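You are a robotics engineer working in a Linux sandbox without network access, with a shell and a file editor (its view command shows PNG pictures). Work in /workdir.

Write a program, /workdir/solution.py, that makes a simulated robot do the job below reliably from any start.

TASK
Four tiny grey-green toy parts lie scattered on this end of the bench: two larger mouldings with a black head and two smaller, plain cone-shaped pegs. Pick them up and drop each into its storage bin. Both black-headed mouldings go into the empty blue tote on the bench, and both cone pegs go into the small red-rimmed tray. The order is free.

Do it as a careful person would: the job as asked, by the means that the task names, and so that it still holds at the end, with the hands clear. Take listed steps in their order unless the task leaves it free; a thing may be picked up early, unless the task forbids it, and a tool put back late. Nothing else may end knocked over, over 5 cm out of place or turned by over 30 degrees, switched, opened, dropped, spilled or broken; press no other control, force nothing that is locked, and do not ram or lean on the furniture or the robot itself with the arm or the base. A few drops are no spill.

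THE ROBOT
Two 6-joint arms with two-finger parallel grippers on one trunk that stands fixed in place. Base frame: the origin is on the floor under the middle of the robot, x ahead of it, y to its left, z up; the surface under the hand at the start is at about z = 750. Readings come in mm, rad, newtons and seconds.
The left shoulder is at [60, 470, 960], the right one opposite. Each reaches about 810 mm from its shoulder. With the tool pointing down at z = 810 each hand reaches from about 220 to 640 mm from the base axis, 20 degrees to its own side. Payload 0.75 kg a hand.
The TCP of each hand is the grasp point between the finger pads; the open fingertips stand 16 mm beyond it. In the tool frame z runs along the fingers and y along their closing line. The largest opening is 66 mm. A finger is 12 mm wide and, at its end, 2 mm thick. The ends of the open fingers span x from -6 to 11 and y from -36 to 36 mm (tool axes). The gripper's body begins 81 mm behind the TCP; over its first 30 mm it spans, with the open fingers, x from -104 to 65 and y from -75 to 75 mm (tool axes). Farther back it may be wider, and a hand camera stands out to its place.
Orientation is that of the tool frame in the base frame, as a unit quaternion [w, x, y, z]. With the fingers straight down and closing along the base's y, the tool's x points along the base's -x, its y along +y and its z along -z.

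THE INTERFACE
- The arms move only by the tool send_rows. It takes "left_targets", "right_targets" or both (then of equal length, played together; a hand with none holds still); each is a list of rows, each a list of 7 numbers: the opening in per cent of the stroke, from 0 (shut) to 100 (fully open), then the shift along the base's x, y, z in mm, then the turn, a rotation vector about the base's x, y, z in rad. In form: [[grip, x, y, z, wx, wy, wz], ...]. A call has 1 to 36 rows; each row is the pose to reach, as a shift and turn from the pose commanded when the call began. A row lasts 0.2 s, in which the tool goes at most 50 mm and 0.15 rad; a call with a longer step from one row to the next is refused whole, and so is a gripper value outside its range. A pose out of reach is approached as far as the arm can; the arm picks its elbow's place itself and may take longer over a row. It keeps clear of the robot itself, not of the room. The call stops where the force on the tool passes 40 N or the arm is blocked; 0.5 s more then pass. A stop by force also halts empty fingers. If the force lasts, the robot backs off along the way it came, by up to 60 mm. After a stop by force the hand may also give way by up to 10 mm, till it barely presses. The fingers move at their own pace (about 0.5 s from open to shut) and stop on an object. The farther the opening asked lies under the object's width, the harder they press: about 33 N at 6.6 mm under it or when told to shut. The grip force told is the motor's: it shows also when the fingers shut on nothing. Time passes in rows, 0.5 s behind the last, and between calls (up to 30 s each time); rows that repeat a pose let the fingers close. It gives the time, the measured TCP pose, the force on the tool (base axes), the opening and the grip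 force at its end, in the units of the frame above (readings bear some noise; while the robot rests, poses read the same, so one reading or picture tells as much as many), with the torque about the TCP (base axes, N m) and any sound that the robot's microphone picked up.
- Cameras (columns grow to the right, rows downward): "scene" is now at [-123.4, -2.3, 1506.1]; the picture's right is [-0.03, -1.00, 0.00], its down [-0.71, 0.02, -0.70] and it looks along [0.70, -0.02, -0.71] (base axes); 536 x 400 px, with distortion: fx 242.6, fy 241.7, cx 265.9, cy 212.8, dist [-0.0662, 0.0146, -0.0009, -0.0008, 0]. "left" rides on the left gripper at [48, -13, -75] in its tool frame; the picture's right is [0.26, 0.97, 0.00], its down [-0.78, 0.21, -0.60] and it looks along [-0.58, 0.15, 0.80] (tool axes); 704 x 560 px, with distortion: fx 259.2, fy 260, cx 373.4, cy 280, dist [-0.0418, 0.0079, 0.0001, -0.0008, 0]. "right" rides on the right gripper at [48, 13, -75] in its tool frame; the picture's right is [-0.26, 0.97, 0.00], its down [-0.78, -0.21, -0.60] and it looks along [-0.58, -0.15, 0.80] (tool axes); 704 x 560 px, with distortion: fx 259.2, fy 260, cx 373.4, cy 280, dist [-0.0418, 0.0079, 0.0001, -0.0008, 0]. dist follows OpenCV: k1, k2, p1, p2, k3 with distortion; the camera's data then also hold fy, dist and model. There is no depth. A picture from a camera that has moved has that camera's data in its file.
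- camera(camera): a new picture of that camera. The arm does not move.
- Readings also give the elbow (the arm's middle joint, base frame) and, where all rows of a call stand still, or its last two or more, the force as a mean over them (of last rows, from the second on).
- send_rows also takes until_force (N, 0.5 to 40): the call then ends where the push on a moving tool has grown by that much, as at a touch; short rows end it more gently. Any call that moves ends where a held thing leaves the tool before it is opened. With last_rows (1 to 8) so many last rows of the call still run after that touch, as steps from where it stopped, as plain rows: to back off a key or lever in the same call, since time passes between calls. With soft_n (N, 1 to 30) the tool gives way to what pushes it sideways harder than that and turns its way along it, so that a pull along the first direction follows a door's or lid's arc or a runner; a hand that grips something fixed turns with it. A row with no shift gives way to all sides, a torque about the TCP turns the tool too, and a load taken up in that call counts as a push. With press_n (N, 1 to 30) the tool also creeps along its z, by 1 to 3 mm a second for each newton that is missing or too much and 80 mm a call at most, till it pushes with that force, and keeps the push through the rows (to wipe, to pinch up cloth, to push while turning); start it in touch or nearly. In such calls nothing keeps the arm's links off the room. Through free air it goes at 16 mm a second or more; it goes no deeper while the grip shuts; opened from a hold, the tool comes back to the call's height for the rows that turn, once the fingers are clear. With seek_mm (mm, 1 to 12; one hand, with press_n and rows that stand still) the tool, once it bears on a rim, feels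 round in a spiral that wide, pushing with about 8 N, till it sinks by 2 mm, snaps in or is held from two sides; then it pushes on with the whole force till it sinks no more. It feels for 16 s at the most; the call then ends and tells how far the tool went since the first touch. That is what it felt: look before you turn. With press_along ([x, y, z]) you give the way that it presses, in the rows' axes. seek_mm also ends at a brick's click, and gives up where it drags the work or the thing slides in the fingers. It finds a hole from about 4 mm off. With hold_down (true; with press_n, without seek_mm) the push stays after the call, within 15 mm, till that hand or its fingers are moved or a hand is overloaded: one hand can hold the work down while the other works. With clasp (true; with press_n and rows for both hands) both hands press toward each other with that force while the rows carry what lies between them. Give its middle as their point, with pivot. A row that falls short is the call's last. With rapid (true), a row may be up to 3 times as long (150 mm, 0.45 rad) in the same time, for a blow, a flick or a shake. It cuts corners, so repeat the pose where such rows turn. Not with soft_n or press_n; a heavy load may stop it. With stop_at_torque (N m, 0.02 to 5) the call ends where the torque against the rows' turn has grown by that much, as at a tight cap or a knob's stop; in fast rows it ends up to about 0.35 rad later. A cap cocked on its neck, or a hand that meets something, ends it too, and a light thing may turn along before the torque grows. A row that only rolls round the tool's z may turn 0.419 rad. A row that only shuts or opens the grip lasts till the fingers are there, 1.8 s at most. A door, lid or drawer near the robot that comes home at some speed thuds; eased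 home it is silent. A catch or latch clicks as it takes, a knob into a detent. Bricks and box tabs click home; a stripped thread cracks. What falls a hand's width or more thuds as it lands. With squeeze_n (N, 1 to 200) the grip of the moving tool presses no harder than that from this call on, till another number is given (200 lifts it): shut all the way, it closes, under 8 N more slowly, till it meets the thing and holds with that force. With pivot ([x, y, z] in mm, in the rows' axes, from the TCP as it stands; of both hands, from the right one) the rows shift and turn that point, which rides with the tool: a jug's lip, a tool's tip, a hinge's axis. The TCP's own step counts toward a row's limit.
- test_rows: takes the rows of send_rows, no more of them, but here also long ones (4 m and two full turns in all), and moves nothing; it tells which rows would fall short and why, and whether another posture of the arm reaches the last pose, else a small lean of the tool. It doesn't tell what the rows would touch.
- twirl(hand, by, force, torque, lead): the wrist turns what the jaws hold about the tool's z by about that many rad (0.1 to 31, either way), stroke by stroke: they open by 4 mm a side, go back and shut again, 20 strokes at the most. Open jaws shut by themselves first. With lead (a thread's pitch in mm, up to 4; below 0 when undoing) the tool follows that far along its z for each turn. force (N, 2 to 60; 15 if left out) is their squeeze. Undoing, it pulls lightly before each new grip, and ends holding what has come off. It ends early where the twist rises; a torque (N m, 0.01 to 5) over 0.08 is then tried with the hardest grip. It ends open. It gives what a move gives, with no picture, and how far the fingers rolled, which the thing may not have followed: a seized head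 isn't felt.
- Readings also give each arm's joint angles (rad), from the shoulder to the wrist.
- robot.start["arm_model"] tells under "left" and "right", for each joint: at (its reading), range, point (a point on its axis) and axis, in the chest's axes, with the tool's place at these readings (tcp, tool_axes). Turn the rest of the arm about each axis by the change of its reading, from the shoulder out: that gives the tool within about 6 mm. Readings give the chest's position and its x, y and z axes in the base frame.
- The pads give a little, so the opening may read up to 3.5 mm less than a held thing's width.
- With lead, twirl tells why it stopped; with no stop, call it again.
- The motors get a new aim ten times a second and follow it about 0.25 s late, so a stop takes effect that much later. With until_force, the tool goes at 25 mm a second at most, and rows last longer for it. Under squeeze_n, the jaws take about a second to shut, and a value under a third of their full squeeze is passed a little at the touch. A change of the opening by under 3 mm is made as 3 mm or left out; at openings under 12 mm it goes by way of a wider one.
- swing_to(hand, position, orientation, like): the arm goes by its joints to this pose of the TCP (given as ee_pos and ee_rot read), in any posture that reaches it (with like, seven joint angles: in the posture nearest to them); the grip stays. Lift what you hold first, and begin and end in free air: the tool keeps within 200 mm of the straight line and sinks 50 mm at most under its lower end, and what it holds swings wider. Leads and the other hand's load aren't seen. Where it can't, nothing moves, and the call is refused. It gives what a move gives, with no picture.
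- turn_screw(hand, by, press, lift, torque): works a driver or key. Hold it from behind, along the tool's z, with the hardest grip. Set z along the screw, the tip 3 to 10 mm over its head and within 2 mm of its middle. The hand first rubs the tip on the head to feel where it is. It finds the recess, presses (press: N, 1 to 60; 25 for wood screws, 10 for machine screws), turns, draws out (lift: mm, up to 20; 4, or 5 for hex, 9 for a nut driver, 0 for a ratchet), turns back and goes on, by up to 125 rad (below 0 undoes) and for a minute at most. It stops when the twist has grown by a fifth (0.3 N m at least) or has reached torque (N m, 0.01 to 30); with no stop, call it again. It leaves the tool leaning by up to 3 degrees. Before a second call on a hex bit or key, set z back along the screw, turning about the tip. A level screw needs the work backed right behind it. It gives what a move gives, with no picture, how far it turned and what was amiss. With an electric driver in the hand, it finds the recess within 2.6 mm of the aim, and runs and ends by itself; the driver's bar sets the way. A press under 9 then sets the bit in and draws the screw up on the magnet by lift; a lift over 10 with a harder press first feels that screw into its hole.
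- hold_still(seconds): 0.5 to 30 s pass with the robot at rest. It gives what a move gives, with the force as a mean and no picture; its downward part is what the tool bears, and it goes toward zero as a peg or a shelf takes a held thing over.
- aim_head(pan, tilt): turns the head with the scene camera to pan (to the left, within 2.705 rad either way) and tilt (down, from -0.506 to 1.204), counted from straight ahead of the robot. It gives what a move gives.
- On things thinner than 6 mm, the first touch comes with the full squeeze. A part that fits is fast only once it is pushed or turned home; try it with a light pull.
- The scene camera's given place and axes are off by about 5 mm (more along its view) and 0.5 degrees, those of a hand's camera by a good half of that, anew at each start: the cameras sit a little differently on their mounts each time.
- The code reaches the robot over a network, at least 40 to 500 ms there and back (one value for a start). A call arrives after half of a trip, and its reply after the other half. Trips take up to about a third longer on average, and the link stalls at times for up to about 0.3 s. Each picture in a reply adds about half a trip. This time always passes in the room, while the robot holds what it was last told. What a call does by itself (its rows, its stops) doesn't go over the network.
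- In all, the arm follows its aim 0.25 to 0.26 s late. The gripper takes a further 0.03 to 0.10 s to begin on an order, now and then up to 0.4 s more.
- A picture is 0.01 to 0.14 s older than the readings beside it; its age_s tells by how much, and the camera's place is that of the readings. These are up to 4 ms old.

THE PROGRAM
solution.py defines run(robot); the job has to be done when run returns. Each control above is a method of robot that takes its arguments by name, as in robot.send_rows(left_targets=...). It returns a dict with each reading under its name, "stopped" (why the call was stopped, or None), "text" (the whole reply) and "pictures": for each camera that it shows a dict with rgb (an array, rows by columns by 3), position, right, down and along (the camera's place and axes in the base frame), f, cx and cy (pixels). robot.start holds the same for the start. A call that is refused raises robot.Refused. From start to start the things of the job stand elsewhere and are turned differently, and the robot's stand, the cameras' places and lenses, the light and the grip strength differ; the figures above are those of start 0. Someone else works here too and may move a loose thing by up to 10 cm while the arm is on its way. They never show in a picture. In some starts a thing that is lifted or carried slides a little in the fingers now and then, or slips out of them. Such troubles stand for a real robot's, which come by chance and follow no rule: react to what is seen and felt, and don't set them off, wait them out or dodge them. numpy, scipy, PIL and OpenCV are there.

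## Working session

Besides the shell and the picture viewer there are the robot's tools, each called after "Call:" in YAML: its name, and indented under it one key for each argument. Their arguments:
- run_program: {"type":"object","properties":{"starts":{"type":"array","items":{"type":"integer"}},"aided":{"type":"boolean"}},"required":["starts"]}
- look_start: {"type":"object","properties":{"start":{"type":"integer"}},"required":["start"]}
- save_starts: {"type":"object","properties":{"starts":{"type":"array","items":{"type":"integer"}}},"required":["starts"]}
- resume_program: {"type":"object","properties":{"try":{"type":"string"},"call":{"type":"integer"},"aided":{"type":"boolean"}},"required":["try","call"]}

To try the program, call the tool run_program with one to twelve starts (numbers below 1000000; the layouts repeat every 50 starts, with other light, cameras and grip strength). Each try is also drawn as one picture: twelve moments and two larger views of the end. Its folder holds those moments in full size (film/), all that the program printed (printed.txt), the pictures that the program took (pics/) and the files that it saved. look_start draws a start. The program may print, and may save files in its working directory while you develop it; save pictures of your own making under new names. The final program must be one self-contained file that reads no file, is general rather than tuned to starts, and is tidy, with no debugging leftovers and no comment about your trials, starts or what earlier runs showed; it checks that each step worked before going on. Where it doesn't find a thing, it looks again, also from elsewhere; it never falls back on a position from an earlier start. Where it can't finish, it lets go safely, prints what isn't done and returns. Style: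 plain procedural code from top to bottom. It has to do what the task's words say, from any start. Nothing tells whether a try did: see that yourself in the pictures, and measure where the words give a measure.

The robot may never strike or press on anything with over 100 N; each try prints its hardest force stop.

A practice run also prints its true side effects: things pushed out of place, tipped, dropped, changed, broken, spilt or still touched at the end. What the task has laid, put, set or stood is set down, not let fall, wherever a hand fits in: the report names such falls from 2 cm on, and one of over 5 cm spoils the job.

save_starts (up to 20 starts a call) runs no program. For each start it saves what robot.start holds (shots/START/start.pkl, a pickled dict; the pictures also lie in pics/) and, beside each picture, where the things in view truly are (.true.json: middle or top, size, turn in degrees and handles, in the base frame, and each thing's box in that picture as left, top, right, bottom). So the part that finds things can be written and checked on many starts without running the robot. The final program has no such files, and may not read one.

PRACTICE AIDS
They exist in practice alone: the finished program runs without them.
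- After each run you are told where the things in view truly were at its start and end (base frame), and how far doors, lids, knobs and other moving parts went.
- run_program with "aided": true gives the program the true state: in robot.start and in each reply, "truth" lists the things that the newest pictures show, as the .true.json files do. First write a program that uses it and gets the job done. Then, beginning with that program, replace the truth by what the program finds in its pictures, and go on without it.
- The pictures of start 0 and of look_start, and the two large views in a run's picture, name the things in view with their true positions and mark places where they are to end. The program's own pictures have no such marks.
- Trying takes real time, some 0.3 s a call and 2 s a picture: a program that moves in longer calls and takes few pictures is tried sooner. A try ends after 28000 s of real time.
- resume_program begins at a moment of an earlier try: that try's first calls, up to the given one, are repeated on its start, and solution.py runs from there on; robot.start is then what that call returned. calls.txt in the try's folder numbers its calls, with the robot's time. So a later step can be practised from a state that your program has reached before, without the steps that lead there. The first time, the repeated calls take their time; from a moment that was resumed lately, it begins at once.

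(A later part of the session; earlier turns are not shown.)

View /workdir/v.png

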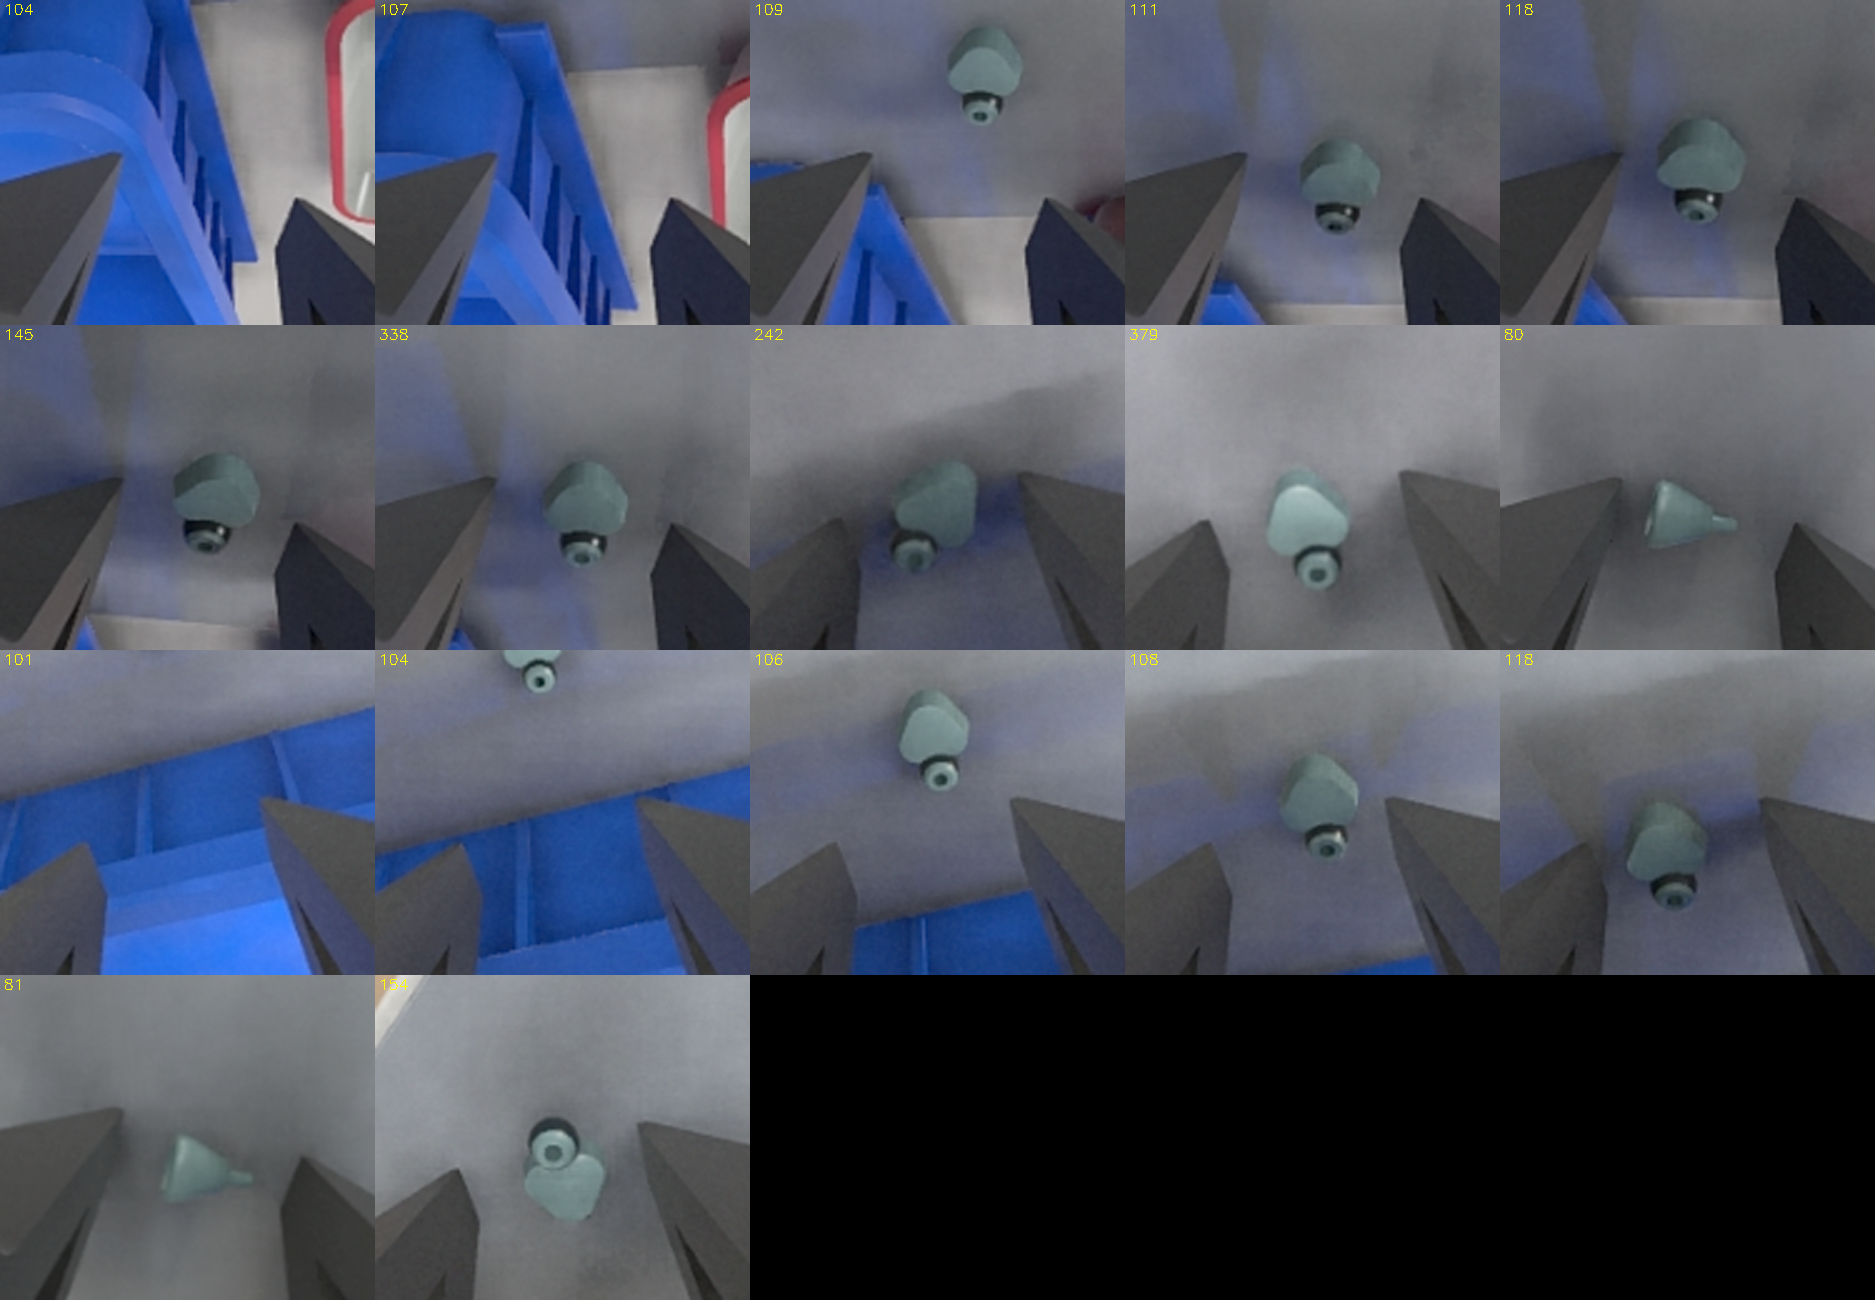

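```bash
cd /workdir && wc -l main.py rec.py && sed -n 1,330p main.py
```

```text
  832 main.py
   39 rec.py
  871 total
"""Puts the two black-headed mouldings into the blue tote and the two cone pegs into the red-rimmed tray.

Lengths are in mm. A hand's pose is the place of the middle of its fingertips and its axes, in the base frame.
"""
from itertools import product
from types import SimpleNamespace

import cv2
import numpy as np
from scipy.optimize import least_squares
from scipy.spatial.transform import Rotation

# The bench
MAT_Z = 753.0
PART_Z = 756.5
RELEASE_Z = 766.0
EACH_KIND = 2
ROUNDS = 8

# The robot; points of the hand are in its tool frame
STROKE = 66.0
GRIP_OPENING = 28.0
SQUEEZE_N = 7
WRIST_REACH = 555.0
TRUNK_FRONT = 136.0
TIP = np.array([3.5, 0.0, 15.5])
TIP_CORNER = np.array([8.5, 0.0, 15.5])
WRIST = np.array([0.0, 0.0, -200.0])
DOWN = np.diag([-1.0, 1.0, -1.0])
FINGER = np.array([(-56, -28, 28, 25), (-10, -12, 14, 10), (15.5, -2.5, 9, 2.5)])  # z, least x, most x, thickness

# The parts as they lie: convex pieces, each the hull of discs (x, y, height, radius); x points to the head or pin
SHAPES = {
    "moulding": [[(-4.8, 0, 4, 3.6), (-1.1, 2.9, 4, 3.3), (-1.1, -2.9, 4, 3.3), (-1.1, 2.9, 1, 3), (-1.1, -2.9, 1, 3)],
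                 [(4.8, 0, 6.5, 2.8)]],
    "peg": [[(-5.3, 4.5, 3, 0.9), (-5.3, -4.5, 3, 0.9), (-5, 0, 5.5, 0.9), (-5.8, 0, 0.5, 0.9),
             (1.5, 1.6, 2, 0.9), (1.5, -1.6, 2, 0.9)],
            [(1.5, 0, 2, 0.9), (5.6, 0, 1.2, 0.9)]],
}
# How poor a grip is, by the angle between the closing line and the part's x: a peg is best held from base to pin
GRIP_COST = {"moulding": ([0, 30, 60, 90], [0.6, 1.2, 1.0, 0]), "peg": ([0, 20, 45, 70, 90], [0, 4, 12, 12, 7])}
LEAN_COST = {"moulding": 0.05, "peg": 0.25}
PATCH_MM = 0.25
CIRCLE = np.c_[np.cos(np.arange(12) * np.pi / 6), np.sin(np.arange(12) * np.pi / 6)]


class Setback(Exception):
    """A step did not work out."""


# ---------------------------------------------------------------- poses and motion

def turn(vector):
    return Rotation.from_rotvec(vector).as_matrix()


def turn_between(axes, goal):
    return Rotation.from_matrix(goal @ axes.T).as_rotvec()


def attitude(yaw, lean=0.0):
    """Tool axes with the fingers down, tipped forward by lean and then turned by yaw (degrees)."""
    return turn([0, 0, np.radians(yaw)]) @ turn([0, -np.radians(lean), 0]) @ DOWN


def distance(a, b):
    return np.linalg.norm(np.subtract(a, b), axis=-1)


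def read_pose(reading, name):
    w, x, y, z = reading[name + "_ee_rot"]
    return np.array(reading[name + "_ee_pos"], float), Rotation.from_quat([x, y, z, w]).as_matrix()


def camera_axes(picture):
    return Rotation.from_matrix(np.array([picture["right"], picture["down"], picture["along"]]).T).as_matrix()


def new_arm(robot, name, side):
    picture = robot.start["pictures"][name]
    place, axes = read_pose(robot.start, name)
    model = robot.start["arm_model"][name]
    chest = np.array(robot.start["chest position"])
    return SimpleNamespace(
        robot=robot, name=name, side=side, model=model, chest=chest, shoulder=chest + model["point"][1],
        reading=robot.start, opening=STROKE, parked=False, cast=np.zeros(2), offsets=np.zeros(6), tracks=[],
        mount_place=axes.T @ (picture["position"] - place), mount_axes=axes.T @ camera_axes(picture),
        mount_shift=np.zeros(3), mount_known=False)


def joint_lines(arm):
    """A point on each joint's axis and its direction, in the base frame."""
    lines, axes, origin = [], np.eye(3), arm.chest
    for at, point, axis, angle in zip(arm.model["at"], np.array(arm.model["point"]), np.array(arm.model["axis"]),
                                      arm.reading[arm.name + "_joint angles"]):
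        if axis.any():
            lines.append([origin + axes @ point, axes @ axis])
            step = turn(axis * (angle - at))
            origin, axes = origin + axes @ (point - step @ point), axes @ step
    return np.array(lines)


def pose_error(lines, offsets):
    """The rigid motion (turn, shift) from a read pose to the true one, given the joints' offsets."""
    axes, shift = np.eye(3), np.zeros(3)
    for j in reversed(range(6)):
        point, step = lines[..., j, 0, :], turn(lines[..., j, 1, :] * offsets[j])
        axes, shift = step @ axes, point + (step @ (shift - point)[..., None])[..., 0]
    return axes, shift


def tip_pose(arm):
    place, axes = read_pose(arm.reading, arm.name)
    error, shift = pose_error(joint_lines(arm), arm.offsets)
    return error @ (place + axes @ TIP) + shift, error @ axes


def row_to(arm, tip, axes):
    """The shift and turn that take the hand from where it is to this pose."""
    place, now = read_pose(arm.reading, arm.name)
    error, shift = pose_error(joint_lines(arm), arm.offsets)
    axes, tip = error.T @ axes, error.T @ (tip - shift)
    return np.r_[tip - axes @ TIP - place, turn_between(now, axes)]


def targets(arm, rows):
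    return {arm.name + "_targets": [[100 * arm.opening / STROKE, *map(float, row)] for row in rows]}


def send(arm, rows):
    arm.parked = False
    arm.reading = arm.robot.send_rows(**targets(arm, rows), squeeze_n=SQUEEZE_N)
    if arm.reading["stopped"]:
        raise Setback(arm.reading["stopped"])


def move(arm, tip, axes, step=25.0):
    row = row_to(arm, tip, axes)
    count = int(np.clip(np.ceil(max(np.linalg.norm(row[:3]) / step, np.linalg.norm(row[3:]) / 0.1)), 1, 34))
    send(arm, [row * min(1, i / count) for i in range(1, count + 3)])


def reach(arm, tip, axes, step=25.0):
    """Moves to a pose, and again where friction has left the hand short of it."""
    for _ in range(4):
        move(arm, tip, axes, step)
        miss = distance(tip_pose(arm)[0], tip)
        if miss < 9:
            return
    if miss > 20:
        raise Setback(f"the {arm.name} hand stays {miss:.0f} mm short of its aim")


def set_opening(arm, opening):
    arm.opening = opening
    send(arm, np.zeros((3, 6)))
    return grip_width(arm)


def grip_width(arm):
    return arm.reading[arm.name + "_grip_width"]


def push_down(arm):
    return arm.reading.get(arm.name + "_mean force", arm.reading[arm.name + "_contact_force"])[2]


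# ---------------------------------------------------------------- pictures

def take_view(robot, camera):
    picture = robot.camera(camera=camera)["pictures"][camera]
    logs = np.log(cv2.GaussianBlur(picture["rgb"].astype(np.float32), (0, 0), 0.6) + 12)
    return SimpleNamespace(
        red=logs[..., 0], green=logs[..., 1], blue=logs[..., 2], clear=np.ones(logs.shape[:2], bool),
        lens=np.array([[picture["f"], 0, picture["cx"]], [0, picture["fy"], picture["cy"]], [0, 0, 1]]),
        dist=np.array(picture["dist"], float), place=np.array(picture["position"], float), axes=camera_axes(picture))


def look(arm):
    """A picture from the hand's camera, with its corrected pose and a mask of what the fingers leave clear."""
    view = take_view(arm.robot, arm.name)
    view.lines, view.width = joint_lines(arm), grip_width(arm)
    view.read_axes = view.axes @ arm.mount_axes.T
    view.read_place = view.place - view.read_axes @ arm.mount_place
    correct_view(arm, view)
    clear = np.uint8(view.clear)
    for side in (-1, 1):
        pixels = project_tool(view, finger_points(view.width, side, FINGER[:, 0]))
        end = pixels[-4:].mean(0)
        outline = np.vstack([pixels, end + 4 * (pixels[:-4] - end)]).clip(-9000, 9000)
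        cv2.fillConvexPoly(clear, cv2.convexHull(np.int32(outline)), 0)
    view.clear = cv2.erode(clear, np.ones((3, 3)), borderValue=0) > 0
    return view


def correct_view(arm, view):
    error, shift = pose_error(view.lines, arm.offsets)
    view.tool_place, view.tool_axes = error @ view.read_place + shift, error @ view.read_axes
    view.place = view.tool_place + view.tool_axes @ (arm.mount_place + arm.mount_shift)
    view.axes = view.tool_axes @ arm.mount_axes
    return view


def project(view, points):
    local = (np.reshape(points, (-1, 3)) - view.place) @ view.axes
    x, y = (local[:, :2] / np.maximum(local[:, 2:], 1e-3)).T
    k1, k2, p1, p2, k3 = view.dist
    r = x * x + y * y
    gain = 1 + r * (k1 + r * (k2 + r * k3))
    bent = np.c_[x * gain + 2 * p1 * x * y + p2 * (r + 2 * x * x), y * gain + p1 * (r + 2 * y * y) + 2 * p2 * x * y]
    return bent * np.diag(view.lens)[:2] + view.lens[:2, 2]


def project_tool(view, points):
    return project(view, view.tool_place + np.reshape(points, (-1, 3)) @ view.tool_axes.T)


def rays_of(view, pixels):
    flat = cv2.undistortPoints(np.reshape(pixels, (-1, 1, 2)).astype(float), view.lens, view.dist)[:, 0]
    return np.c_[flat, np.ones(len(flat))]


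def on_plane(view, rays, z):
    rays = rays @ view.axes.T
    return view.place[:2] + rays[..., :2] * (z - view.place[2]) / np.minimum(rays[..., 2:], -1e-6)


def top_view(view, image, centre, radius):
    """The image as seen from straight above, in a square round this place at the parts' height."""
    steps = np.arange(-radius, radius + PATCH_MM / 2, PATCH_MM)
    x, y = np.meshgrid(centre[0] + steps, centre[1] + steps)
    pixels = project(view, np.dstack([x, y, np.full_like(x, PART_Z)])).reshape(len(x), len(x), 2)
    return cv2.remap(np.float32(image), np.float32(pixels.clip(-9000, 9000)), None, cv2.INTER_LINEAR)


# ---------------------------------------------------------------- calibration

def calibrate_mount(arm, views):
    """Finds the open fingertips in the pictures and shifts the camera's mount to match."""
    view = correct_view(arm, views[-1])
    light = np.mean([np.exp(np.max([v.red, v.green, v.blue], 0)) for v in views], 0)
    corners = np.array([TIP_CORNER + [0, side * view.width / 2, 0] for side in (-1, 1)])
    found = []
    for corner in corners:
        pixel, shank = project_tool(view, [corner, [0, corner[1], -15]])
        left, top = np.round(pixel).astype(int) - 28
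        window = cv2.resize(light[top:top + 57, left:left + 57], None, fx=4, fy=4, interpolation=cv2.INTER_CUBIC)
        dark, bright = np.percentile(window, [5, 70])
        finger = cv2.morphologyEx(np.uint8(window < 0.55 * dark + 0.45 * bright), cv2.MORPH_OPEN, np.ones((5, 5)))
        count, labels, stats, _ = cv2.connectedComponentsWithStats(finger)
        if count < 2:
            return
        points = (np.argwhere(labels == 1 + stats[1:, 4].argmax())[:, ::-1] + 0.5) / 4 - 0.5 + [left, top]
        found.append(points[(points @ (pixel - shank)).argmax()])
    fit = least_squares(lambda shift: (project_tool(view, corners - shift) - found).ravel(), np.zeros(3))
    dbg("mount", arm.name, fit.x, fit.fun)
    if np.linalg.norm(fit.fun) < 2.5 and np.abs(fit.x).max() < 10:
        arm.mount_shift, arm.mount_known = fit.x, True


def calibrate_joints(arm):
    """Fits the joints' offsets so that all sightings of a part that lay still meet at one place on the mat."""
    tracks = [track for track in arm.tracks if len(track) > 1][-12:]
    if not tracks:
        return
    sightings = [s for track in tracks for s in track]
    owner = np.repeat(np.arange(len(tracks)), [len(track) for track in tracks])
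    lines = np.array([s.view.lines for s in sightings])
    origins = np.array([s.view.read_place + s.view.read_axes @ (arm.mount_place + arm.mount_shift) for s in sightings])
    rays = np.array([s.view.read_axes @ arm.mount_axes @ s.ray for s in sightings])
    spread = np.radians([1.0, 0.8, 0.8, 3.0, 2.0, 3.0])

    def misfit(x):
        error, shift = pose_error(lines, x * spread)
        origin, ray = (error @ origins[..., None])[..., 0] + shift, (error @ rays[..., None])[..., 0]
        depth = (PART_Z - origin[:, 2]) / ray[:, 2]
        spots = origin[:, :2] + ray[:, :2] * depth[:, None]
        weights = 1 / (0.8 + 0.004 * depth / -ray[:, 2])
        means = np.array([np.average(spots[owner == k], 0, weights[owner == k] ** 2) for k in range(len(tracks))])
        return np.r_[((spots - means[owner]) * weights[:, None]).ravel(), x]

    fit = least_squares(misfit, arm.offsets / spread, loss="soft_l1")
    arm.offsets = fit.x * spread
    dbg("joints", arm.name, np.degrees(arm.offsets).round(1), len(sightings), fit.fun[:-6].std().round(2))


# ---------------------------------------------------------------- finding the parts

def teal_map(arm, view):
    """How much of the parts' grey-green each pixel shows, with the camera's colour cast taken out."""
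    cyan, blue = view.green - view.red, view.blue - view.green
    grey = view.clear & (view.green > np.log(80)) & (view.green < np.log(240)) & (abs(cyan) < 0.25) & (abs(blue) < 0.3)
    if grey.sum() > 40000:
        arm.cast = np.array([np.median(cyan[grey]), np.median(blue[grey])])
    cyan, blue = cyan - arm.cast[0], blue - arm.cast[1]
    return np.clip(cyan - 1.5 * np.maximum(blue, 0), 0, None) * (view.green > np.log(34)) * (blue < 0.4)


def silhouette(kind, heading, slope):
    image = np.zeros((97, 97), np.uint8)
    axes = turn([0, 0, np.radians(heading)])[:2, :2]
    for piece in SHAPES[kind]:
        points = np.vstack([axes @ [x, y] + slope * (MAT_Z + h - PART_Z) + r * CIRCLE for x, y, h, r in piece])
        cv2.fillConvexPoly(image, cv2.convexHull(np.int32(8 * (points / PATCH_MM + 48))), 255, cv2.LINE_AA, 3)
    return np.float32(image)


def match_shape(view, patch, centre, kind):
    """The score, heading and place of the best fit of this kind's silhouette to a top view."""
    way = np.r_[centre, PART_Z] - view.place
    blur = np.linalg.norm(way) / view.lens[0, 0] / PATCH_MM
    fits = []
    for heading in range(0, 360, 5):
        template = cv2.GaussianBlur(silhouette(kind, heading, way[:2] / -way[2]), (0, 0), blur)
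        scores = cv2.matchTemplate(patch, template, cv2.TM_CCOEFF_NORMED)
        _, score, _, at = cv2.minMaxLoc(scores)
        fits.append(SimpleNamespace(score=score, heading=heading, xy=centre + (np.array(at) - len(scores) // 2) * PATCH_MM))
    return max(fits, key=lambda fit: fit.score)


def find_parts(arm, view):
    """Sightings of all parts that lie in full view. Their moulding_lead is above 0 for a moulding, below for a peg."""
    teal = teal_map(arm, view) * view.clear
    _, _, stats, centres = cv2.connectedComponentsWithStats(np.uint8(teal > 0.08))
    sightings = []
    for k in np.argsort(-stats[1:, 4]) + 1:
        centre = on_plane(view, rays_of(view, centres[k]), PART_Z)[0]
        if stats[k, 4] < 10 or centre[0] < TRUNK_FRONT or any(distance(centre, s.xy) < 10 for s in sightings):
            continue
        if distance(centre, view.place[:2]) > 1.4 * (view.place[2] - PART_Z):
```

```bash
cd /workdir && sed -n 330,800p main.py
```

```text
        if distance(centre, view.place[:2]) > 1.4 * (view.place[2] - PART_Z):
            continue
        patch = top_view(view, teal, centre, 16)
        radius = np.hypot(*np.indices(patch.shape) - len(patch) // 2) * PATCH_MM
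        contrast = np.percentile(patch[radius < 8], 85) - np.median(patch[radius > 12])
        if contrast < 0.07 or top_view(view, view.clear, centre, 16)[radius < 9].mean() < 0.97:
            continue
        fits = {kind: match_shape(view, patch, centre, kind) for kind in SHAPES}
        best = max(fits.values(), key=lambda fit: fit.score)
        dbg("   blob", best.xy, "d %.0f con %.2f" % (distance(np.r_[centre, PART_Z], view.place), contrast), *["%s %.2f %d" % (k[0], f.score, f.heading) for k, f in fits.items()])
        if best.score > 0.8:
            ray = (np.r_[best.xy, PART_Z] - view.place) @ view.axes
            sightings.append(SimpleNamespace(
                view=view, xy=best.xy, ray=ray / np.linalg.norm(ray), range=np.linalg.norm(ray), score=best.score,
                headings={kind: fit.heading for kind, fit in fits.items()},
                moulding_lead=fits["moulding"].score - fits["peg"].score))
    return sightings


def spot_of(arm, sighting):
    return on_plane(correct_view(arm, sighting.view), sighting.ray, PART_Z)


# ---------------------------------------------------------------- finding the bins

def new_bins():
    """Each kind's bin. Its sections (z, half width, half length) outline what is blue or red on it."""
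    tote = SimpleNamespace(name="tote", half=np.array([100, 155]), rim=822, wall=22, band=None, pose=None,
                           sections=np.array([(821, 100, 155), (808, 100, 155), (794, 95, 152), (780, 92, 152),
                                              (766, 89, 152), (753, 86, 155)]))
    tray = SimpleNamespace(name="tray", half=np.array([55, 100]), rim=776, wall=10, band=3, pose=None,
                           sections=np.array([(775, 52, 97), (770, 53, 98)]))
    return {"moulding": tote, "peg": tray}


def outside(xy, pose, half):
    """Distance from a rectangle with round corners, negative inside it."""
    c, s = np.cos(pose[2]), np.sin(pose[2])
    q = np.abs((xy - pose[:2]) @ [[c, -s], [s, c]]) - half + 13
    return np.linalg.norm(np.maximum(q, 0), axis=-1) + np.minimum(q.max(-1), 0) - 13


def in_bin(box, xy):
    return outside(xy, box.pose, box.half) < -5


def bin_pixels(box, view):
    """1 where a pixel has the bin's colour, -1 where it surely has not, else 0."""
    red, green, blue = view.red, view.green, view.blue
    if box.name == "tote":
        coloured, plain = (blue - red > 0.55) & (blue - green > 0.3) & (blue > np.log(55)), blue - red < 0.4
    else:
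        coloured, plain = (red - green > 0.25) & (red - blue > 0.2) & (red > np.log(70)), red - green < 0.12
    return (1 * coloured - (plain & (green > np.log(75)))) * view.clear


def fit_bin(box, views, stride=3):
    """Moves the bin's pose to where its outline explains the pictures; tells how far, or None if it is not seen."""
    spots, signs = [], []
    for view in views:
        sign = bin_pixels(box, view)[::stride, ::stride]
        rays = rays_of(view, np.argwhere(np.ones(sign.shape))[:, ::-1] * stride)
        spot = np.array([on_plane(view, rays, z) for z in box.sections[:, 0]])
        near = (sign.ravel() != 0) & (outside(spot[0], box.pose, box.half) < 125)
        spots.append(spot[:, near])
        signs.append(sign.ravel()[near])
    spots, signs = np.concatenate(spots, 1), np.concatenate(signs)
    if (signs > 0).sum() < 60:
        return None
    old = box.pose

    def misfit(pose, every=1):
        gap = outside(spots[:, ::every], pose, box.sections[:, None, 1:])
        gap = (gap if box.band is None else abs(gap) - box.band).min(0)
        return np.r_[np.maximum(gap * signs[::every], 0), (pose - old) * [0.3, 0.3, 150]]

    starts = [old + [x, y, 0] for x, y in product(range(-120, 121, 15), repeat=2)]
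    start = min(starts, key=lambda pose: np.log1p((misfit(pose, 1 + len(signs) // 2500) / 10) ** 2).sum())
    fit = least_squares(misfit, start, loss="cauchy", f_scale=4, x_scale=[1, 1, 0.01])
    dbg("   bin", box.name, fit.x * [1, 1, 57.3], "from", old * [1, 1, 57.3], "wrong %.2f n %d" % ((fit.fun > 6).sum() / (signs > 0).sum(), (signs > 0).sum()))
    if (fit.fun > 6).sum() > 0.25 * (signs > 0).sum():
        return None
    box.pose = fit.x
    return distance(old[:2], fit.x[:2])


def find_bins(job):
    """Finds both bins with the head's camera, turning the head if one is not in sight."""
    for aim in (None, (0.0, 0.8), (0.3, 0.7), (-0.3, 0.7)):
        if aim:
            job.robot.aim_head(pan=aim[0], tilt=aim[1])
        view = take_view(job.robot, "scene")
        rays = rays_of(view, np.argwhere(view.clear)[:, ::-1])
        found = 0
        for box in job.bins.values():
            spots = on_plane(view, rays[bin_pixels(box, view).ravel() > 0], box.rim - 10)
            spots = spots[(abs(spots - [530, 50]) < [230, 420]).all(1)]
            if len(spots):
                box.pose = np.r_[np.median(spots, 0), 0]
                found += fit_bin(box, [view], 1) is not None
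        if found == len(job.bins):
            return
    raise Setback("the tote and the tray were not both found")


# ---------------------------------------------------------------- room and reach

def finger_points(opening, side, levels):
    sections = np.array([np.interp(levels, FINGER[:, 0], column) for column in FINGER.T[1:]]).T
    return np.array([(x, side * (opening / 2 + y), z) for z, (least, most, thick) in zip(levels, sections)
                     for x in (least, most) for y in (0, thick)])


def hand_points(tips, axes, opening=GRIP_OPENING):
    """Points on the fingers, the gripper's body, its rail and the camera, for each of these poses."""
    fingers = [finger_points(opening, side, np.linspace(15.5, -81, 13)) for side in (-1, 1)]
    body = list(product(np.linspace(-104, 65, 11), np.linspace(-75, 75, 9), [-81]))
    others = [(0, -100, -120), (0, 100, -120), *product([64], [-35, 0, 35], [-62])]
    return np.asarray(tips)[..., None, :] + (np.vstack([*fingers, body, others]) - TIP) @ np.swapaxes(axes, -1, -2)


def from_wall(box, points):
    return abs(outside(points[..., :2], box.pose, box.half) + box.wall / 2) - box.wall / 2


def room_for(job, tips, axes, parts=()):
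    """The least gap between the hand and the bins, the trunk or these parts, for each pose."""
    points = hand_points(tips, axes)
    gaps = [points[..., 0] - TRUNK_FRONT]
    gaps += [np.maximum(from_wall(box, points), points[..., 2] - box.rim) for box in job.bins.values()]
    gaps += [np.maximum(distance(points[..., :2], part.xy) - 4, points[..., 2] - MAT_Z) for part in parts]
    return np.min(gaps, 0).min(-1)


def wrist_from_shoulder(arm, tips, axes):
    return tips + axes @ (WRIST - TIP) - arm.shoulder


def stretch(arm, tips, axes):
    """How far the wrist lies beyond its easy reach."""
    return np.linalg.norm(wrist_from_shoulder(arm, tips, axes), axis=-1) - WRIST_REACH


def best_poses(job, arm, tips, axes, costs, parts):
    """The poses that the arm reaches with room to spare, best first."""
    tips, axes = np.array(tips), np.array(axes)
    room, over = room_for(job, tips, axes, parts), stretch(arm, tips, axes)
    costs = costs + 0.3 * np.maximum(20 - room, 0) + 0.05 * np.maximum(over + 25, 0)
    return [SimpleNamespace(tip=tips[k], axes=axes[k], cost=costs[k], room=room[k])
            for k in np.argsort(costs) if room[k] > 5 and over[k] < 10]


def first_in_reach(arm, poses):
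    for pose in poses[:40:2]:
        rows = [row_to(arm, pose.tip + [0, 0, rise], pose.axes) for rise in (100, 0)]
        if "would fall short" not in arm.robot.test_rows(**targets(arm, rows))["text"]:
            return pose
    raise Setback(f"the {arm.name} hand has no clear way there")


def grips(job, arm, part):
    """The ways for this arm to grip the part."""
    now = tip_pose(arm)[1]
    tips, axes, costs = [], [], []
    for twist, lean in product(range(-90, 90, 5), (0, 8, 15, 22, 30, 36, -10, -20)):
        middle = -27 * arm.side
        yaw = middle + (part.headings[part.kind] + twist - middle) % 180 - 90
        if abs(yaw - middle) < 88:
            ahead = turn([0, 0, np.radians(yaw)])[:2, 0] * 7 * np.sin(np.radians(lean))
            tips.append(np.r_[part.xy + ahead, MAT_Z])
            axes.append(attitude(yaw, lean))
            costs.append(np.interp(abs(twist), *GRIP_COST[part.kind]) + LEAN_COST[part.kind] * max(lean, -1.5 * lean)
                         + 0.2 * np.linalg.norm(turn_between(now, axes[-1])))
    return best_poses(job, arm, tips, axes, np.array(costs), [p for p in job.parts if p is not part])


def releases(job, arm, part, spots, middle, heights):
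    """The ways for this arm to let the part go at one of these spots, best near the middle and low."""
    others = [p for p in job.parts if p is not part]
    outward = np.degrees(np.arctan2(*(middle - arm.shoulder[:2])[::-1]))
    tips, axes, costs = [], [], []
    for yaw, lean in product(outward + np.array([0, -20, 20]), (0, 10, 20, 30, 38)):
        pose = attitude(yaw, lean)
        for spot, z in product(spots, heights):
            tips.append(np.r_[spot, z])
            axes.append(pose)
            crowding = sum(max(35 - distance(spot, p.xy), 0) for p in others)
            costs.append(0.015 * distance(spot, middle) + 0.03 * lean + 0.1 * (z - heights[0]) + 0.15 * crowding)
    return best_poses(job, arm, tips, axes, np.array(costs), others)


def bin_releases(job, arm, part):
    box = job.bins[part.kind]
    steps = np.array(list(product(np.linspace(-1, 1, 5), np.linspace(-1, 1, 7)))) * (box.half - box.wall - 32)
    spots = box.pose[:2] + steps @ turn([0, 0, box.pose[2]])[:2, :2].T
    return releases(job, arm, part, spots, box.pose[:2], [RELEASE_Z, RELEASE_Z + 9, RELEASE_Z + 18])


def handover_releases(job, arm, part):
    """The ways to set the part down in front of the bins, where the other arm reaches it."""
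    other = job.arms[job.arms[0] is arm]
    middle = np.array([front_of_bins(job) - 110, 0])
    spots = [spot for spot in middle + list(product(range(-40, 41, 20), range(-150, 151, 25)))
             if stretch(other, np.r_[spot, MAT_Z], attitude(0)) < -15]
    return releases(job, arm, part, spots, middle, [MAT_Z + 6]) if spots else []


def front_of_bins(job):
    return min(box.pose[0] - box.half[0] for box in job.bins.values())


def travel(job, arm, tip, axes):
    """Goes up as far as the bins on the way require, across, and down to the pose."""
    here, now = tip_pose(arm)
    shares = np.linspace(0, 1, 25)[:, None]
    points = hand_points((here + shares * (tip - here)) * [1, 1, 0], turn(shares * turn_between(now, axes)) @ now, STROKE)
    tops = np.max([np.where(from_wall(box, points) < 20, box.rim, MAT_Z) for box in job.bins.values()], 0)
    safe_z = (tops - points[..., 2]).max() + 35
    if here[2] < safe_z - 5:
        reach(arm, np.r_[here[:2], safe_z], now, 12)
    reach(arm, np.r_[tip[:2], max(tip[2], safe_z)], axes)
    if tip[2] < safe_z - 5:
        move(arm, tip, axes, 12)


def park(arm):
    """Lifts the hand clear of everything and takes it to its own side."""
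    if not arm.parked:
        here, now = tip_pose(arm)
        if here[2] < 880:
            reach(arm, np.r_[here[:2], 890], now)
        arm.opening = STROKE
        reach(arm, np.array([280, 340 * arm.side, 960]), attitude(0))
        arm.parked = True


def make_way_for(job, arm):
    park(job.arms[job.arms[0] is arm])


# ---------------------------------------------------------------- taking stock

def viewpoints(job, arm, wide):
    """Poses from which to see this arm's half of the bench and into the bin on it."""
    x, y, _ = max((box.pose for box in job.bins.values()), key=lambda pose: pose[1] * arm.side)
    front = max(front_of_bins(job), 370)
    poses = [(front - 100, y, 960, 0, 0), (front - 60, y - 50, 900, 30, 0), (front - 100, y + 40, 870, -30, 0),
             (x - 10, y, 950, 0, 12)]
    if wide:
        poses += [(x + 60, y + 30 * arm.side, 960, 0, 30), (x, y - 140 * arm.side, 930, -30 * arm.side, 15),
                  (front - 20, y - 150 * arm.side, 900, 0, 0), (front - 130, y + 110 * arm.side, 930, 0, 0)]
    for *tip, yaw, lean in poses:
        tip, axes = np.array(tip, float), attitude(yaw, lean)
        while stretch(arm, tip, axes) > -5:
            tip[:2] -= 0.01 * wrist_from_shoulder(arm, tip, axes)[:2]
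        yield tip, axes


def survey(job, arm, wide):
    """Looks the arm's half of the bench over, calibrates the arm on what it sees and returns the parts' tracks."""
    make_way_for(job, arm)
    arm.opening = STROKE
    views, tracks = [], []
    for tip, axes in viewpoints(job, arm, wide):
        travel(job, arm, tip, axes)
        views.append(look(arm))
    if not arm.mount_known:
        calibrate_mount(arm, views[:3])
    for view in views:
        for sighting in find_parts(arm, correct_view(arm, view)):
            gaps = [distance(spot_of(arm, track[-1]), sighting.xy) if track[-1].view is not view else np.inf
                    for track in tracks]
            if min(gaps, default=np.inf) < 22:
                tracks[np.argmin(gaps)].append(sighting)
            else:
                tracks.append([sighting])
                arm.tracks.append(tracks[-1])
        calibrate_joints(arm)
    for box in job.bins.values():
        fit_bin(box, [correct_view(arm, view) for view in views], 4)
    for track in tracks:
        for sighting in track:
            sighting.xy = spot_of(arm, sighting)
    return tracks


def take_stock(job, wide):
    """Lists the parts afresh, with the kind, place and heading of each."""
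    groups = []
    for arm in job.arms:
        earlier = list(groups)
        for track in survey(job, arm, wide):
            same = [group for group in earlier if distance(group[0].xy, track[0].xy) < 24]
            if same:
                min(same, key=lambda group: distance(group[0].xy, track[0].xy)).extend(track)
            else:
                groups.append(list(track))
    job.parts = []
    for group in sorted(groups, key=lambda group: -sum(s.score for s in group))[:2 * EACH_KIND]:
        nearest = min(group, key=lambda s: s.range)
        lead = np.average([s.moulding_lead for s in group], weights=[s.score ** 8 / s.range ** 2 for s in group])
        job.parts.append(SimpleNamespace(xy=nearest.xy, headings=nearest.headings, moulding_lead=lead))
    job.parts.sort(key=lambda part: part.moulding_lead)
    for k, part in enumerate(job.parts):
        must_be_peg, must_be_moulding = len(job.parts) - k > EACH_KIND, k >= EACH_KIND
        part.kind = "moulding" if must_be_moulding or (part.moulding_lead > 0 and not must_be_peg) else "peg"
        dbg("PART", part.kind, part.xy, part.headings[part.kind], "lead %.2f" % part.moulding_lead, "stored" if stored(job, part) else "")


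def stored(job, part):
    return in_bin(job.bins[part.kind], part.xy)


# ---------------------------------------------------------------- moving one part

def follow_bins(job, view):
    """Refits the bins to a new picture and tells how far the one that shifted most did."""
    return max(fit_bin(box, [view]) or 0 for box in job.bins.values())


def follow_part(job, arm, part, view, within):
    """Finds the part again in a new picture."""
    others = [p.xy for p in job.parts if p is not part]
    sightings = [s for s in find_parts(arm, view) if distance(s.xy, part.xy) < within
                 and all(distance(s.xy, xy) > min(20, distance(s.xy, part.xy)) for xy in others)]
    if not sightings:
        return None
    sighting = min(sightings, key=lambda s: distance(s.xy, part.xy))
    part.xy, part.headings = sighting.xy, sighting.headings
    if sighting.score > 0.93 and abs(sighting.moulding_lead) > 0.11:
        part.kind = "moulding" if sighting.moulding_lead > 0 else "peg"
    return sighting


def choose_arm(job, part):
    """The arm that best grips the part and reaches its bin; else one that can pass it to the other."""
    choices = []
    for arm in job.arms:
        ways, ends = grips(job, arm, part), bin_releases(job, arm, part)
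        if ways:
            choices.append((ways[0].cost + (ends[0].cost if ends else 20), arm))
            dbg("   arm", arm.name, "grip %.1f" % ways[0].cost, "end %.1f" % ends[0].cost if ends else "no end")
    if not choices:
        raise Setback("neither hand fits in")
    return min(choices, key=lambda choice: choice[0])[1]


def line_up(job, arm, part):
    """Hovers over the part until a new picture bears the chosen grip out."""
    grip = first_in_reach(arm, grips(job, arm, part))
    for tries_left in (2, 1, 0):
        travel(job, arm, grip.tip + [0, 0, 95], grip.axes)
        view = look(arm)
        follow_bins(job, view)
        sighting = follow_part(job, arm, part, view, 130)
        if sighting is None:
            raise Setback("it is no longer where it was")
        better = first_in_reach(arm, grips(job, arm, part))
        same_turn = np.linalg.norm(turn_between(grip.axes, better.axes)) < 0.3
        dbg("grip", better.tip, Rotation.from_matrix(better.axes @ DOWN.T).as_euler("ZYX", degrees=True), "cost %.1f room %.0f" % (better.cost, better.room))
        if distance(better.tip, grip.tip) < 20 and (same_turn or not tries_left):
            return (better if same_turn else grip), sighting
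        grip = better
    raise Setback("it does not lie still")


def touch_down(arm, xy, axes):
    """Sinks in small steps, steering as it goes, till the fingertips touch; then takes the weight off them."""
    free = max(push_down(arm), 5)
    for _ in range(25):
        z = tip_pose(arm)[0][2]
        move(arm, np.r_[xy, z - 2], axes)
        dbg("   step", tip_pose(arm)[0] - np.r_[xy, 0], push_down(arm))
        if z - tip_pose(arm)[0][2] < 0.8 and push_down(arm) > free + 3:
            break
        if z < MAT_Z - 10:
            raise Setback("the fingers find no bench")
    for _ in range(5):
        send(arm, [[0, 0, 1.5, 0, 0, 0]] * 3)
        if push_down(arm) < free + 0.5:
            break
    dbg("   touch", tip_pose(arm)[0] - np.r_[xy, 0], push_down(arm))


def lower_onto(job, arm, part):
    """Brings the open fingers down on both sides of the part; tells whether it then lies right between them."""
    grip, sighting = line_up(job, arm, part)
    if stored(job, part):
        raise Setback("it already lies in its bin")
    aim = grip.tip[:2] - part.xy
    track = [sighting]
    arm.tracks.append(track)
    for height, within in ((60, 12), (32, 7), (15, 5)):
        move(arm, np.r_[part.xy + aim, MAT_Z + height], grip.axes, 12)
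        sighting = follow_part(job, arm, part, look(arm), within)
        if sighting is None:
            return False
        track.append(sighting)
        calibrate_joints(arm)
        part.xy = spot_of(arm, sighting)
    touch_down(arm, part.xy + aim, grip.axes)
    sighting = follow_part(job, arm, part, look(arm), 6)
    tip, axes = tip_pose(arm)
    across, along, _ = axes.T @ np.r_[part.xy + aim - tip[:2], 0]
    dbg("between", sighting is not None, "%.1f %.1f z %.1f" % (across, along, tip[2]))
    return sighting is not None and abs(across) < 3 and abs(along) < 4.5 and tip[2] < MAT_Z + 9


def check_held(arm):
    if not 1.5 < grip_width(arm) < 20:
        raise Setback("it is not in the fingers")


def pick_up(job, arm, part):
    arm.opening = GRIP_OPENING
    if not any(lower_onto(job, arm, part) for _ in range(4)):
        raise Setback("the fingers do not get round it")
    set_opening(arm, 0)
    dbg("shut", grip_width(arm))
    here, now = tip_pose(arm)
    move(arm, here + [0, 0, 45], now, 6)
    dbg("lifted", grip_width(arm))
    check_held(arm)


def put_down(job, arm, part):
    """Lets the part go just above the floor of its bin, or sets it down for the other arm."""
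    for _ in range(4):
        ends = bin_releases(job, arm, part) or handover_releases(job, arm, part)
        end = first_in_reach(arm, ends)
        dbg("end", end.tip, Rotation.from_matrix(end.axes @ DOWN.T).as_euler("ZYX", degrees=True), "cost %.1f room %.0f" % (end.cost, end.room))
        over = max([MAT_Z] + [box.rim for box in job.bins.values() if in_bin(box, end.tip[:2])]) + 40
        travel(job, arm, np.r_[end.tip[:2], over], end.axes)
        check_held(arm)
        if follow_bins(job, look(arm)) < 20 and room_for(job, end.tip, end.axes) > 4:
            break
    else:
        raise Setback("its bin does not stand still")
    for rise in (20, 8, 0):
        move(arm, end.tip + [0, 0, rise], end.axes, 10)
    check_held(arm)
    dbg("release", tip_pose(arm)[0], grip_width(arm), push_down(arm))
    set_opening(arm, GRIP_OPENING)
    part.xy = end.tip[:2]
    reach(arm, end.tip + [0, 0, 95], end.axes, 12)
    if follow_part(job, arm, part, look(arm), 60) is None:
        raise Setback("it is not seen where it was let go")


def let_go_safely(arm):
    """After a setback: lowers what the hand still holds till it touches down, and opens."""
    if arm.opening == 0 and grip_width(arm) > 1.5:
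        here, now = tip_pose(arm)
        move(arm, np.r_[here[:2], min(here[2], RELEASE_Z)], now, 5)
    set_opening(arm, GRIP_OPENING)


def put_away(job, part):
    for _ in range(2):
        arm = choose_arm(job, part)
        make_way_for(job, arm)
        dbg("FETCH", part.kind, part.xy, arm.name)
        try:
            pick_up(job, arm, part)
            put_down(job, arm, part)
        except Setback:
            let_go_safely(arm)
            raise
        if stored(job, part):
            return
```

```bash
cd /workdir && cat rec.py && cat replay.py && ls && ls runs && cat closeup.py full.py
```

```text
import pickle as _pickle, traceback as _tb, builtins as _b, time as _time
np.set_printoptions(precision=1, suppress=True, linewidth=200)
_inner = run


class _Rec:
    def __init__(s, robot):
        s._r = robot; s.start = robot.start; s.Refused = robot.Refused; s.log = [("start", {}, robot.start)]
    def __getattr__(s, n):
        f = getattr(s._r, n)
        def g(**k):
            r = f(**k)
            q = {a: b for a, b in r.items() if a != "text" or n == "test_rows"}
            q["pictures"] = {c: {**p, "rgb": cv2.imencode(".png", np.ascontiguousarray(p["rgb"]))[1]} for c, p in r.get("pictures", {}).items()}
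            s.log.append((n, k, q))
            if r.get("stopped"): dbg("   [stopped: %s]" % r["stopped"])
            if n == "test_rows" and "would fall" in r["text"]: dbg("   [test: %s]" % r["text"][:200])
            if "sound" in r.get("text", "").lower(): dbg("   [%s]" % [l for l in r["text"].split("\n") if "sound" in l.lower()])
            return r
        return g


def run(robot):
    rec = _Rec(robot)
    out = open("trace.txt", "w")
    def p(*a):
        _b.print("%3d" % (len(rec.log) - 1), *a, file=out); out.flush()
    def pr(*a):
        p("!!", *a); _b.print(*a)
    globals()["dbg"] = p; globals()["print"] = pr
    try:
        _inner(rec)
    except Exception:
        p(_tb.format_exc()); _b.print(_tb.format_exc())
    finally:
        p("cpu %.0f" % _time.process_time())
        _pickle.dump(rec.log, open("log.pkl", "wb"))
import pickle,sys,cv2,numpy as np,os
class End(BaseException): pass
class Replay:
    Refused=type('Refused',(Exception,),{})
    def __init__(s,run):
        s.L=pickle.load(open(run+'/log.pkl','rb')); s.start=s.L[0][2]; s.i=0; s.log=[s.L[0]]
    def __getattr__(s,n):
        def g(**k):
            s.i+=1
            if s.i>=len(s.L) or s.L[s.i][0]!=n: raise End((s.i,n))
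            r=dict(s.L[s.i][2]); r['pictures']={c:{**p,'rgb':cv2.imdecode(p['rgb'],1)} for c,p in r['pictures'].items()}
            s.log.append(s.L[s.i]); return r
        return g
def collect(run):
    src=open(run+'/solution.py').read().split('import pickle as _pickle')[0]
    G={'print':lambda *a:None}; exec(src,G); R=Replay(run); V=[]; look=G['look']
    def lk(arm):
        v=look(arm); V.append((arm,v,R.i,R.log[-1][2].get('truth'))); return v
    G['look']=lk
    try: G['run'](R)
    except End as e: print('end',e)
    except Exception as e: print('exc',repr(e))
    out=[]
    for arm,v,i,t in V:
        G['correct_view'](arm,v); v.call=i; v.truth=t; v.name=arm.name; v.run=run
        v.png=cv2.imencode('.png',v.rgb)[1]; v.rgb=None; out.append(v)
    pickle.dump(out,open(run+'/views.pkl','wb')); print(run,len(out))
def views(*runs):
    for run in runs:
        for v in pickle.load(open(run+'/views.pkl','rb')):
            v.rgb=cv2.imdecode(v.png,1); yield v; v.rgb=None
if __name__=='__main__':
    for r in sys.argv[1:]: collect(r)
R.pkl
an1.py
an10.py
an2.py
an3.py
an4.py
an5.py
an6.py
an7.py
an8.py
an9.py
bins0.py
bins1.py
closeup.py
col.py
core.py
crops.py
det0.py
exp1.py
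exp2.py
exp3.py
exp4.py
full.py
kin.py
main.py
moved.py
pics
rec.py
replay.py
runs
shape0.py
sheet.py
shots
solution.py
start0
summ.py
summ.txt
tips.py
v.png
v2.png
003_start0
004_start0
004_start4
005_start15
005_start3
006_start10
006_start3
006_start4
007_start10
007_start21
007_start4
008_start0
009_start0
010_start0
010_start4
import pickle,sys,cv2,numpy as np
def load(run):
    L=pickle.load(open(run+'/log.pkl','rb'))
    for n,k,r in L[1:]:
        for p in r['pictures'].values(): p['rgb']=cv2.imdecode(p['rgb'],1)
    return L
if __name__=='__main__':
    L=load(sys.argv[1]); T=[]
    for i in map(int,sys.argv[2:]):
        if L[i][0]!='camera': continue
        p=list(L[i][2]['pictures'].values())[0]
        im=cv2.resize(p['rgb'][160:290,300:450,::-1],None,fx=2.5,fy=2.5,interpolation=cv2.INTER_CUBIC); cv2.putText(im,str(i),(3,14),0,0.5,(0,255,255)); T.append(im)
    while len(T)%5: T.append(T[0]*0)
    cv2.imwrite('v.png',np.vstack([np.hstack(T[i:i+5]) for i in range(0,len(T),5)]))
import pickle,sys,cv2,numpy as np
L=pickle.load(open(sys.argv[1]+'/log.pkl','rb')); T=[]
for i in map(int,sys.argv[2:]):
    p=list(L[i][2]['pictures'].values())[0]
    im=cv2.resize(cv2.imdecode(p['rgb'],1)[...,::-1],(704,560)); im=np.uint8((im/255.)**0.8*255); cv2.putText(im,str(i),(3,24),0,0.8,(0,255,255),2); T.append(im[:440])
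while len(T)%3: T.append(T[0]*0)
cv2.imwrite('v.png',np.vstack([np.hstack(T[i:i+3]) for i in range(0,len(T),3)]))
```

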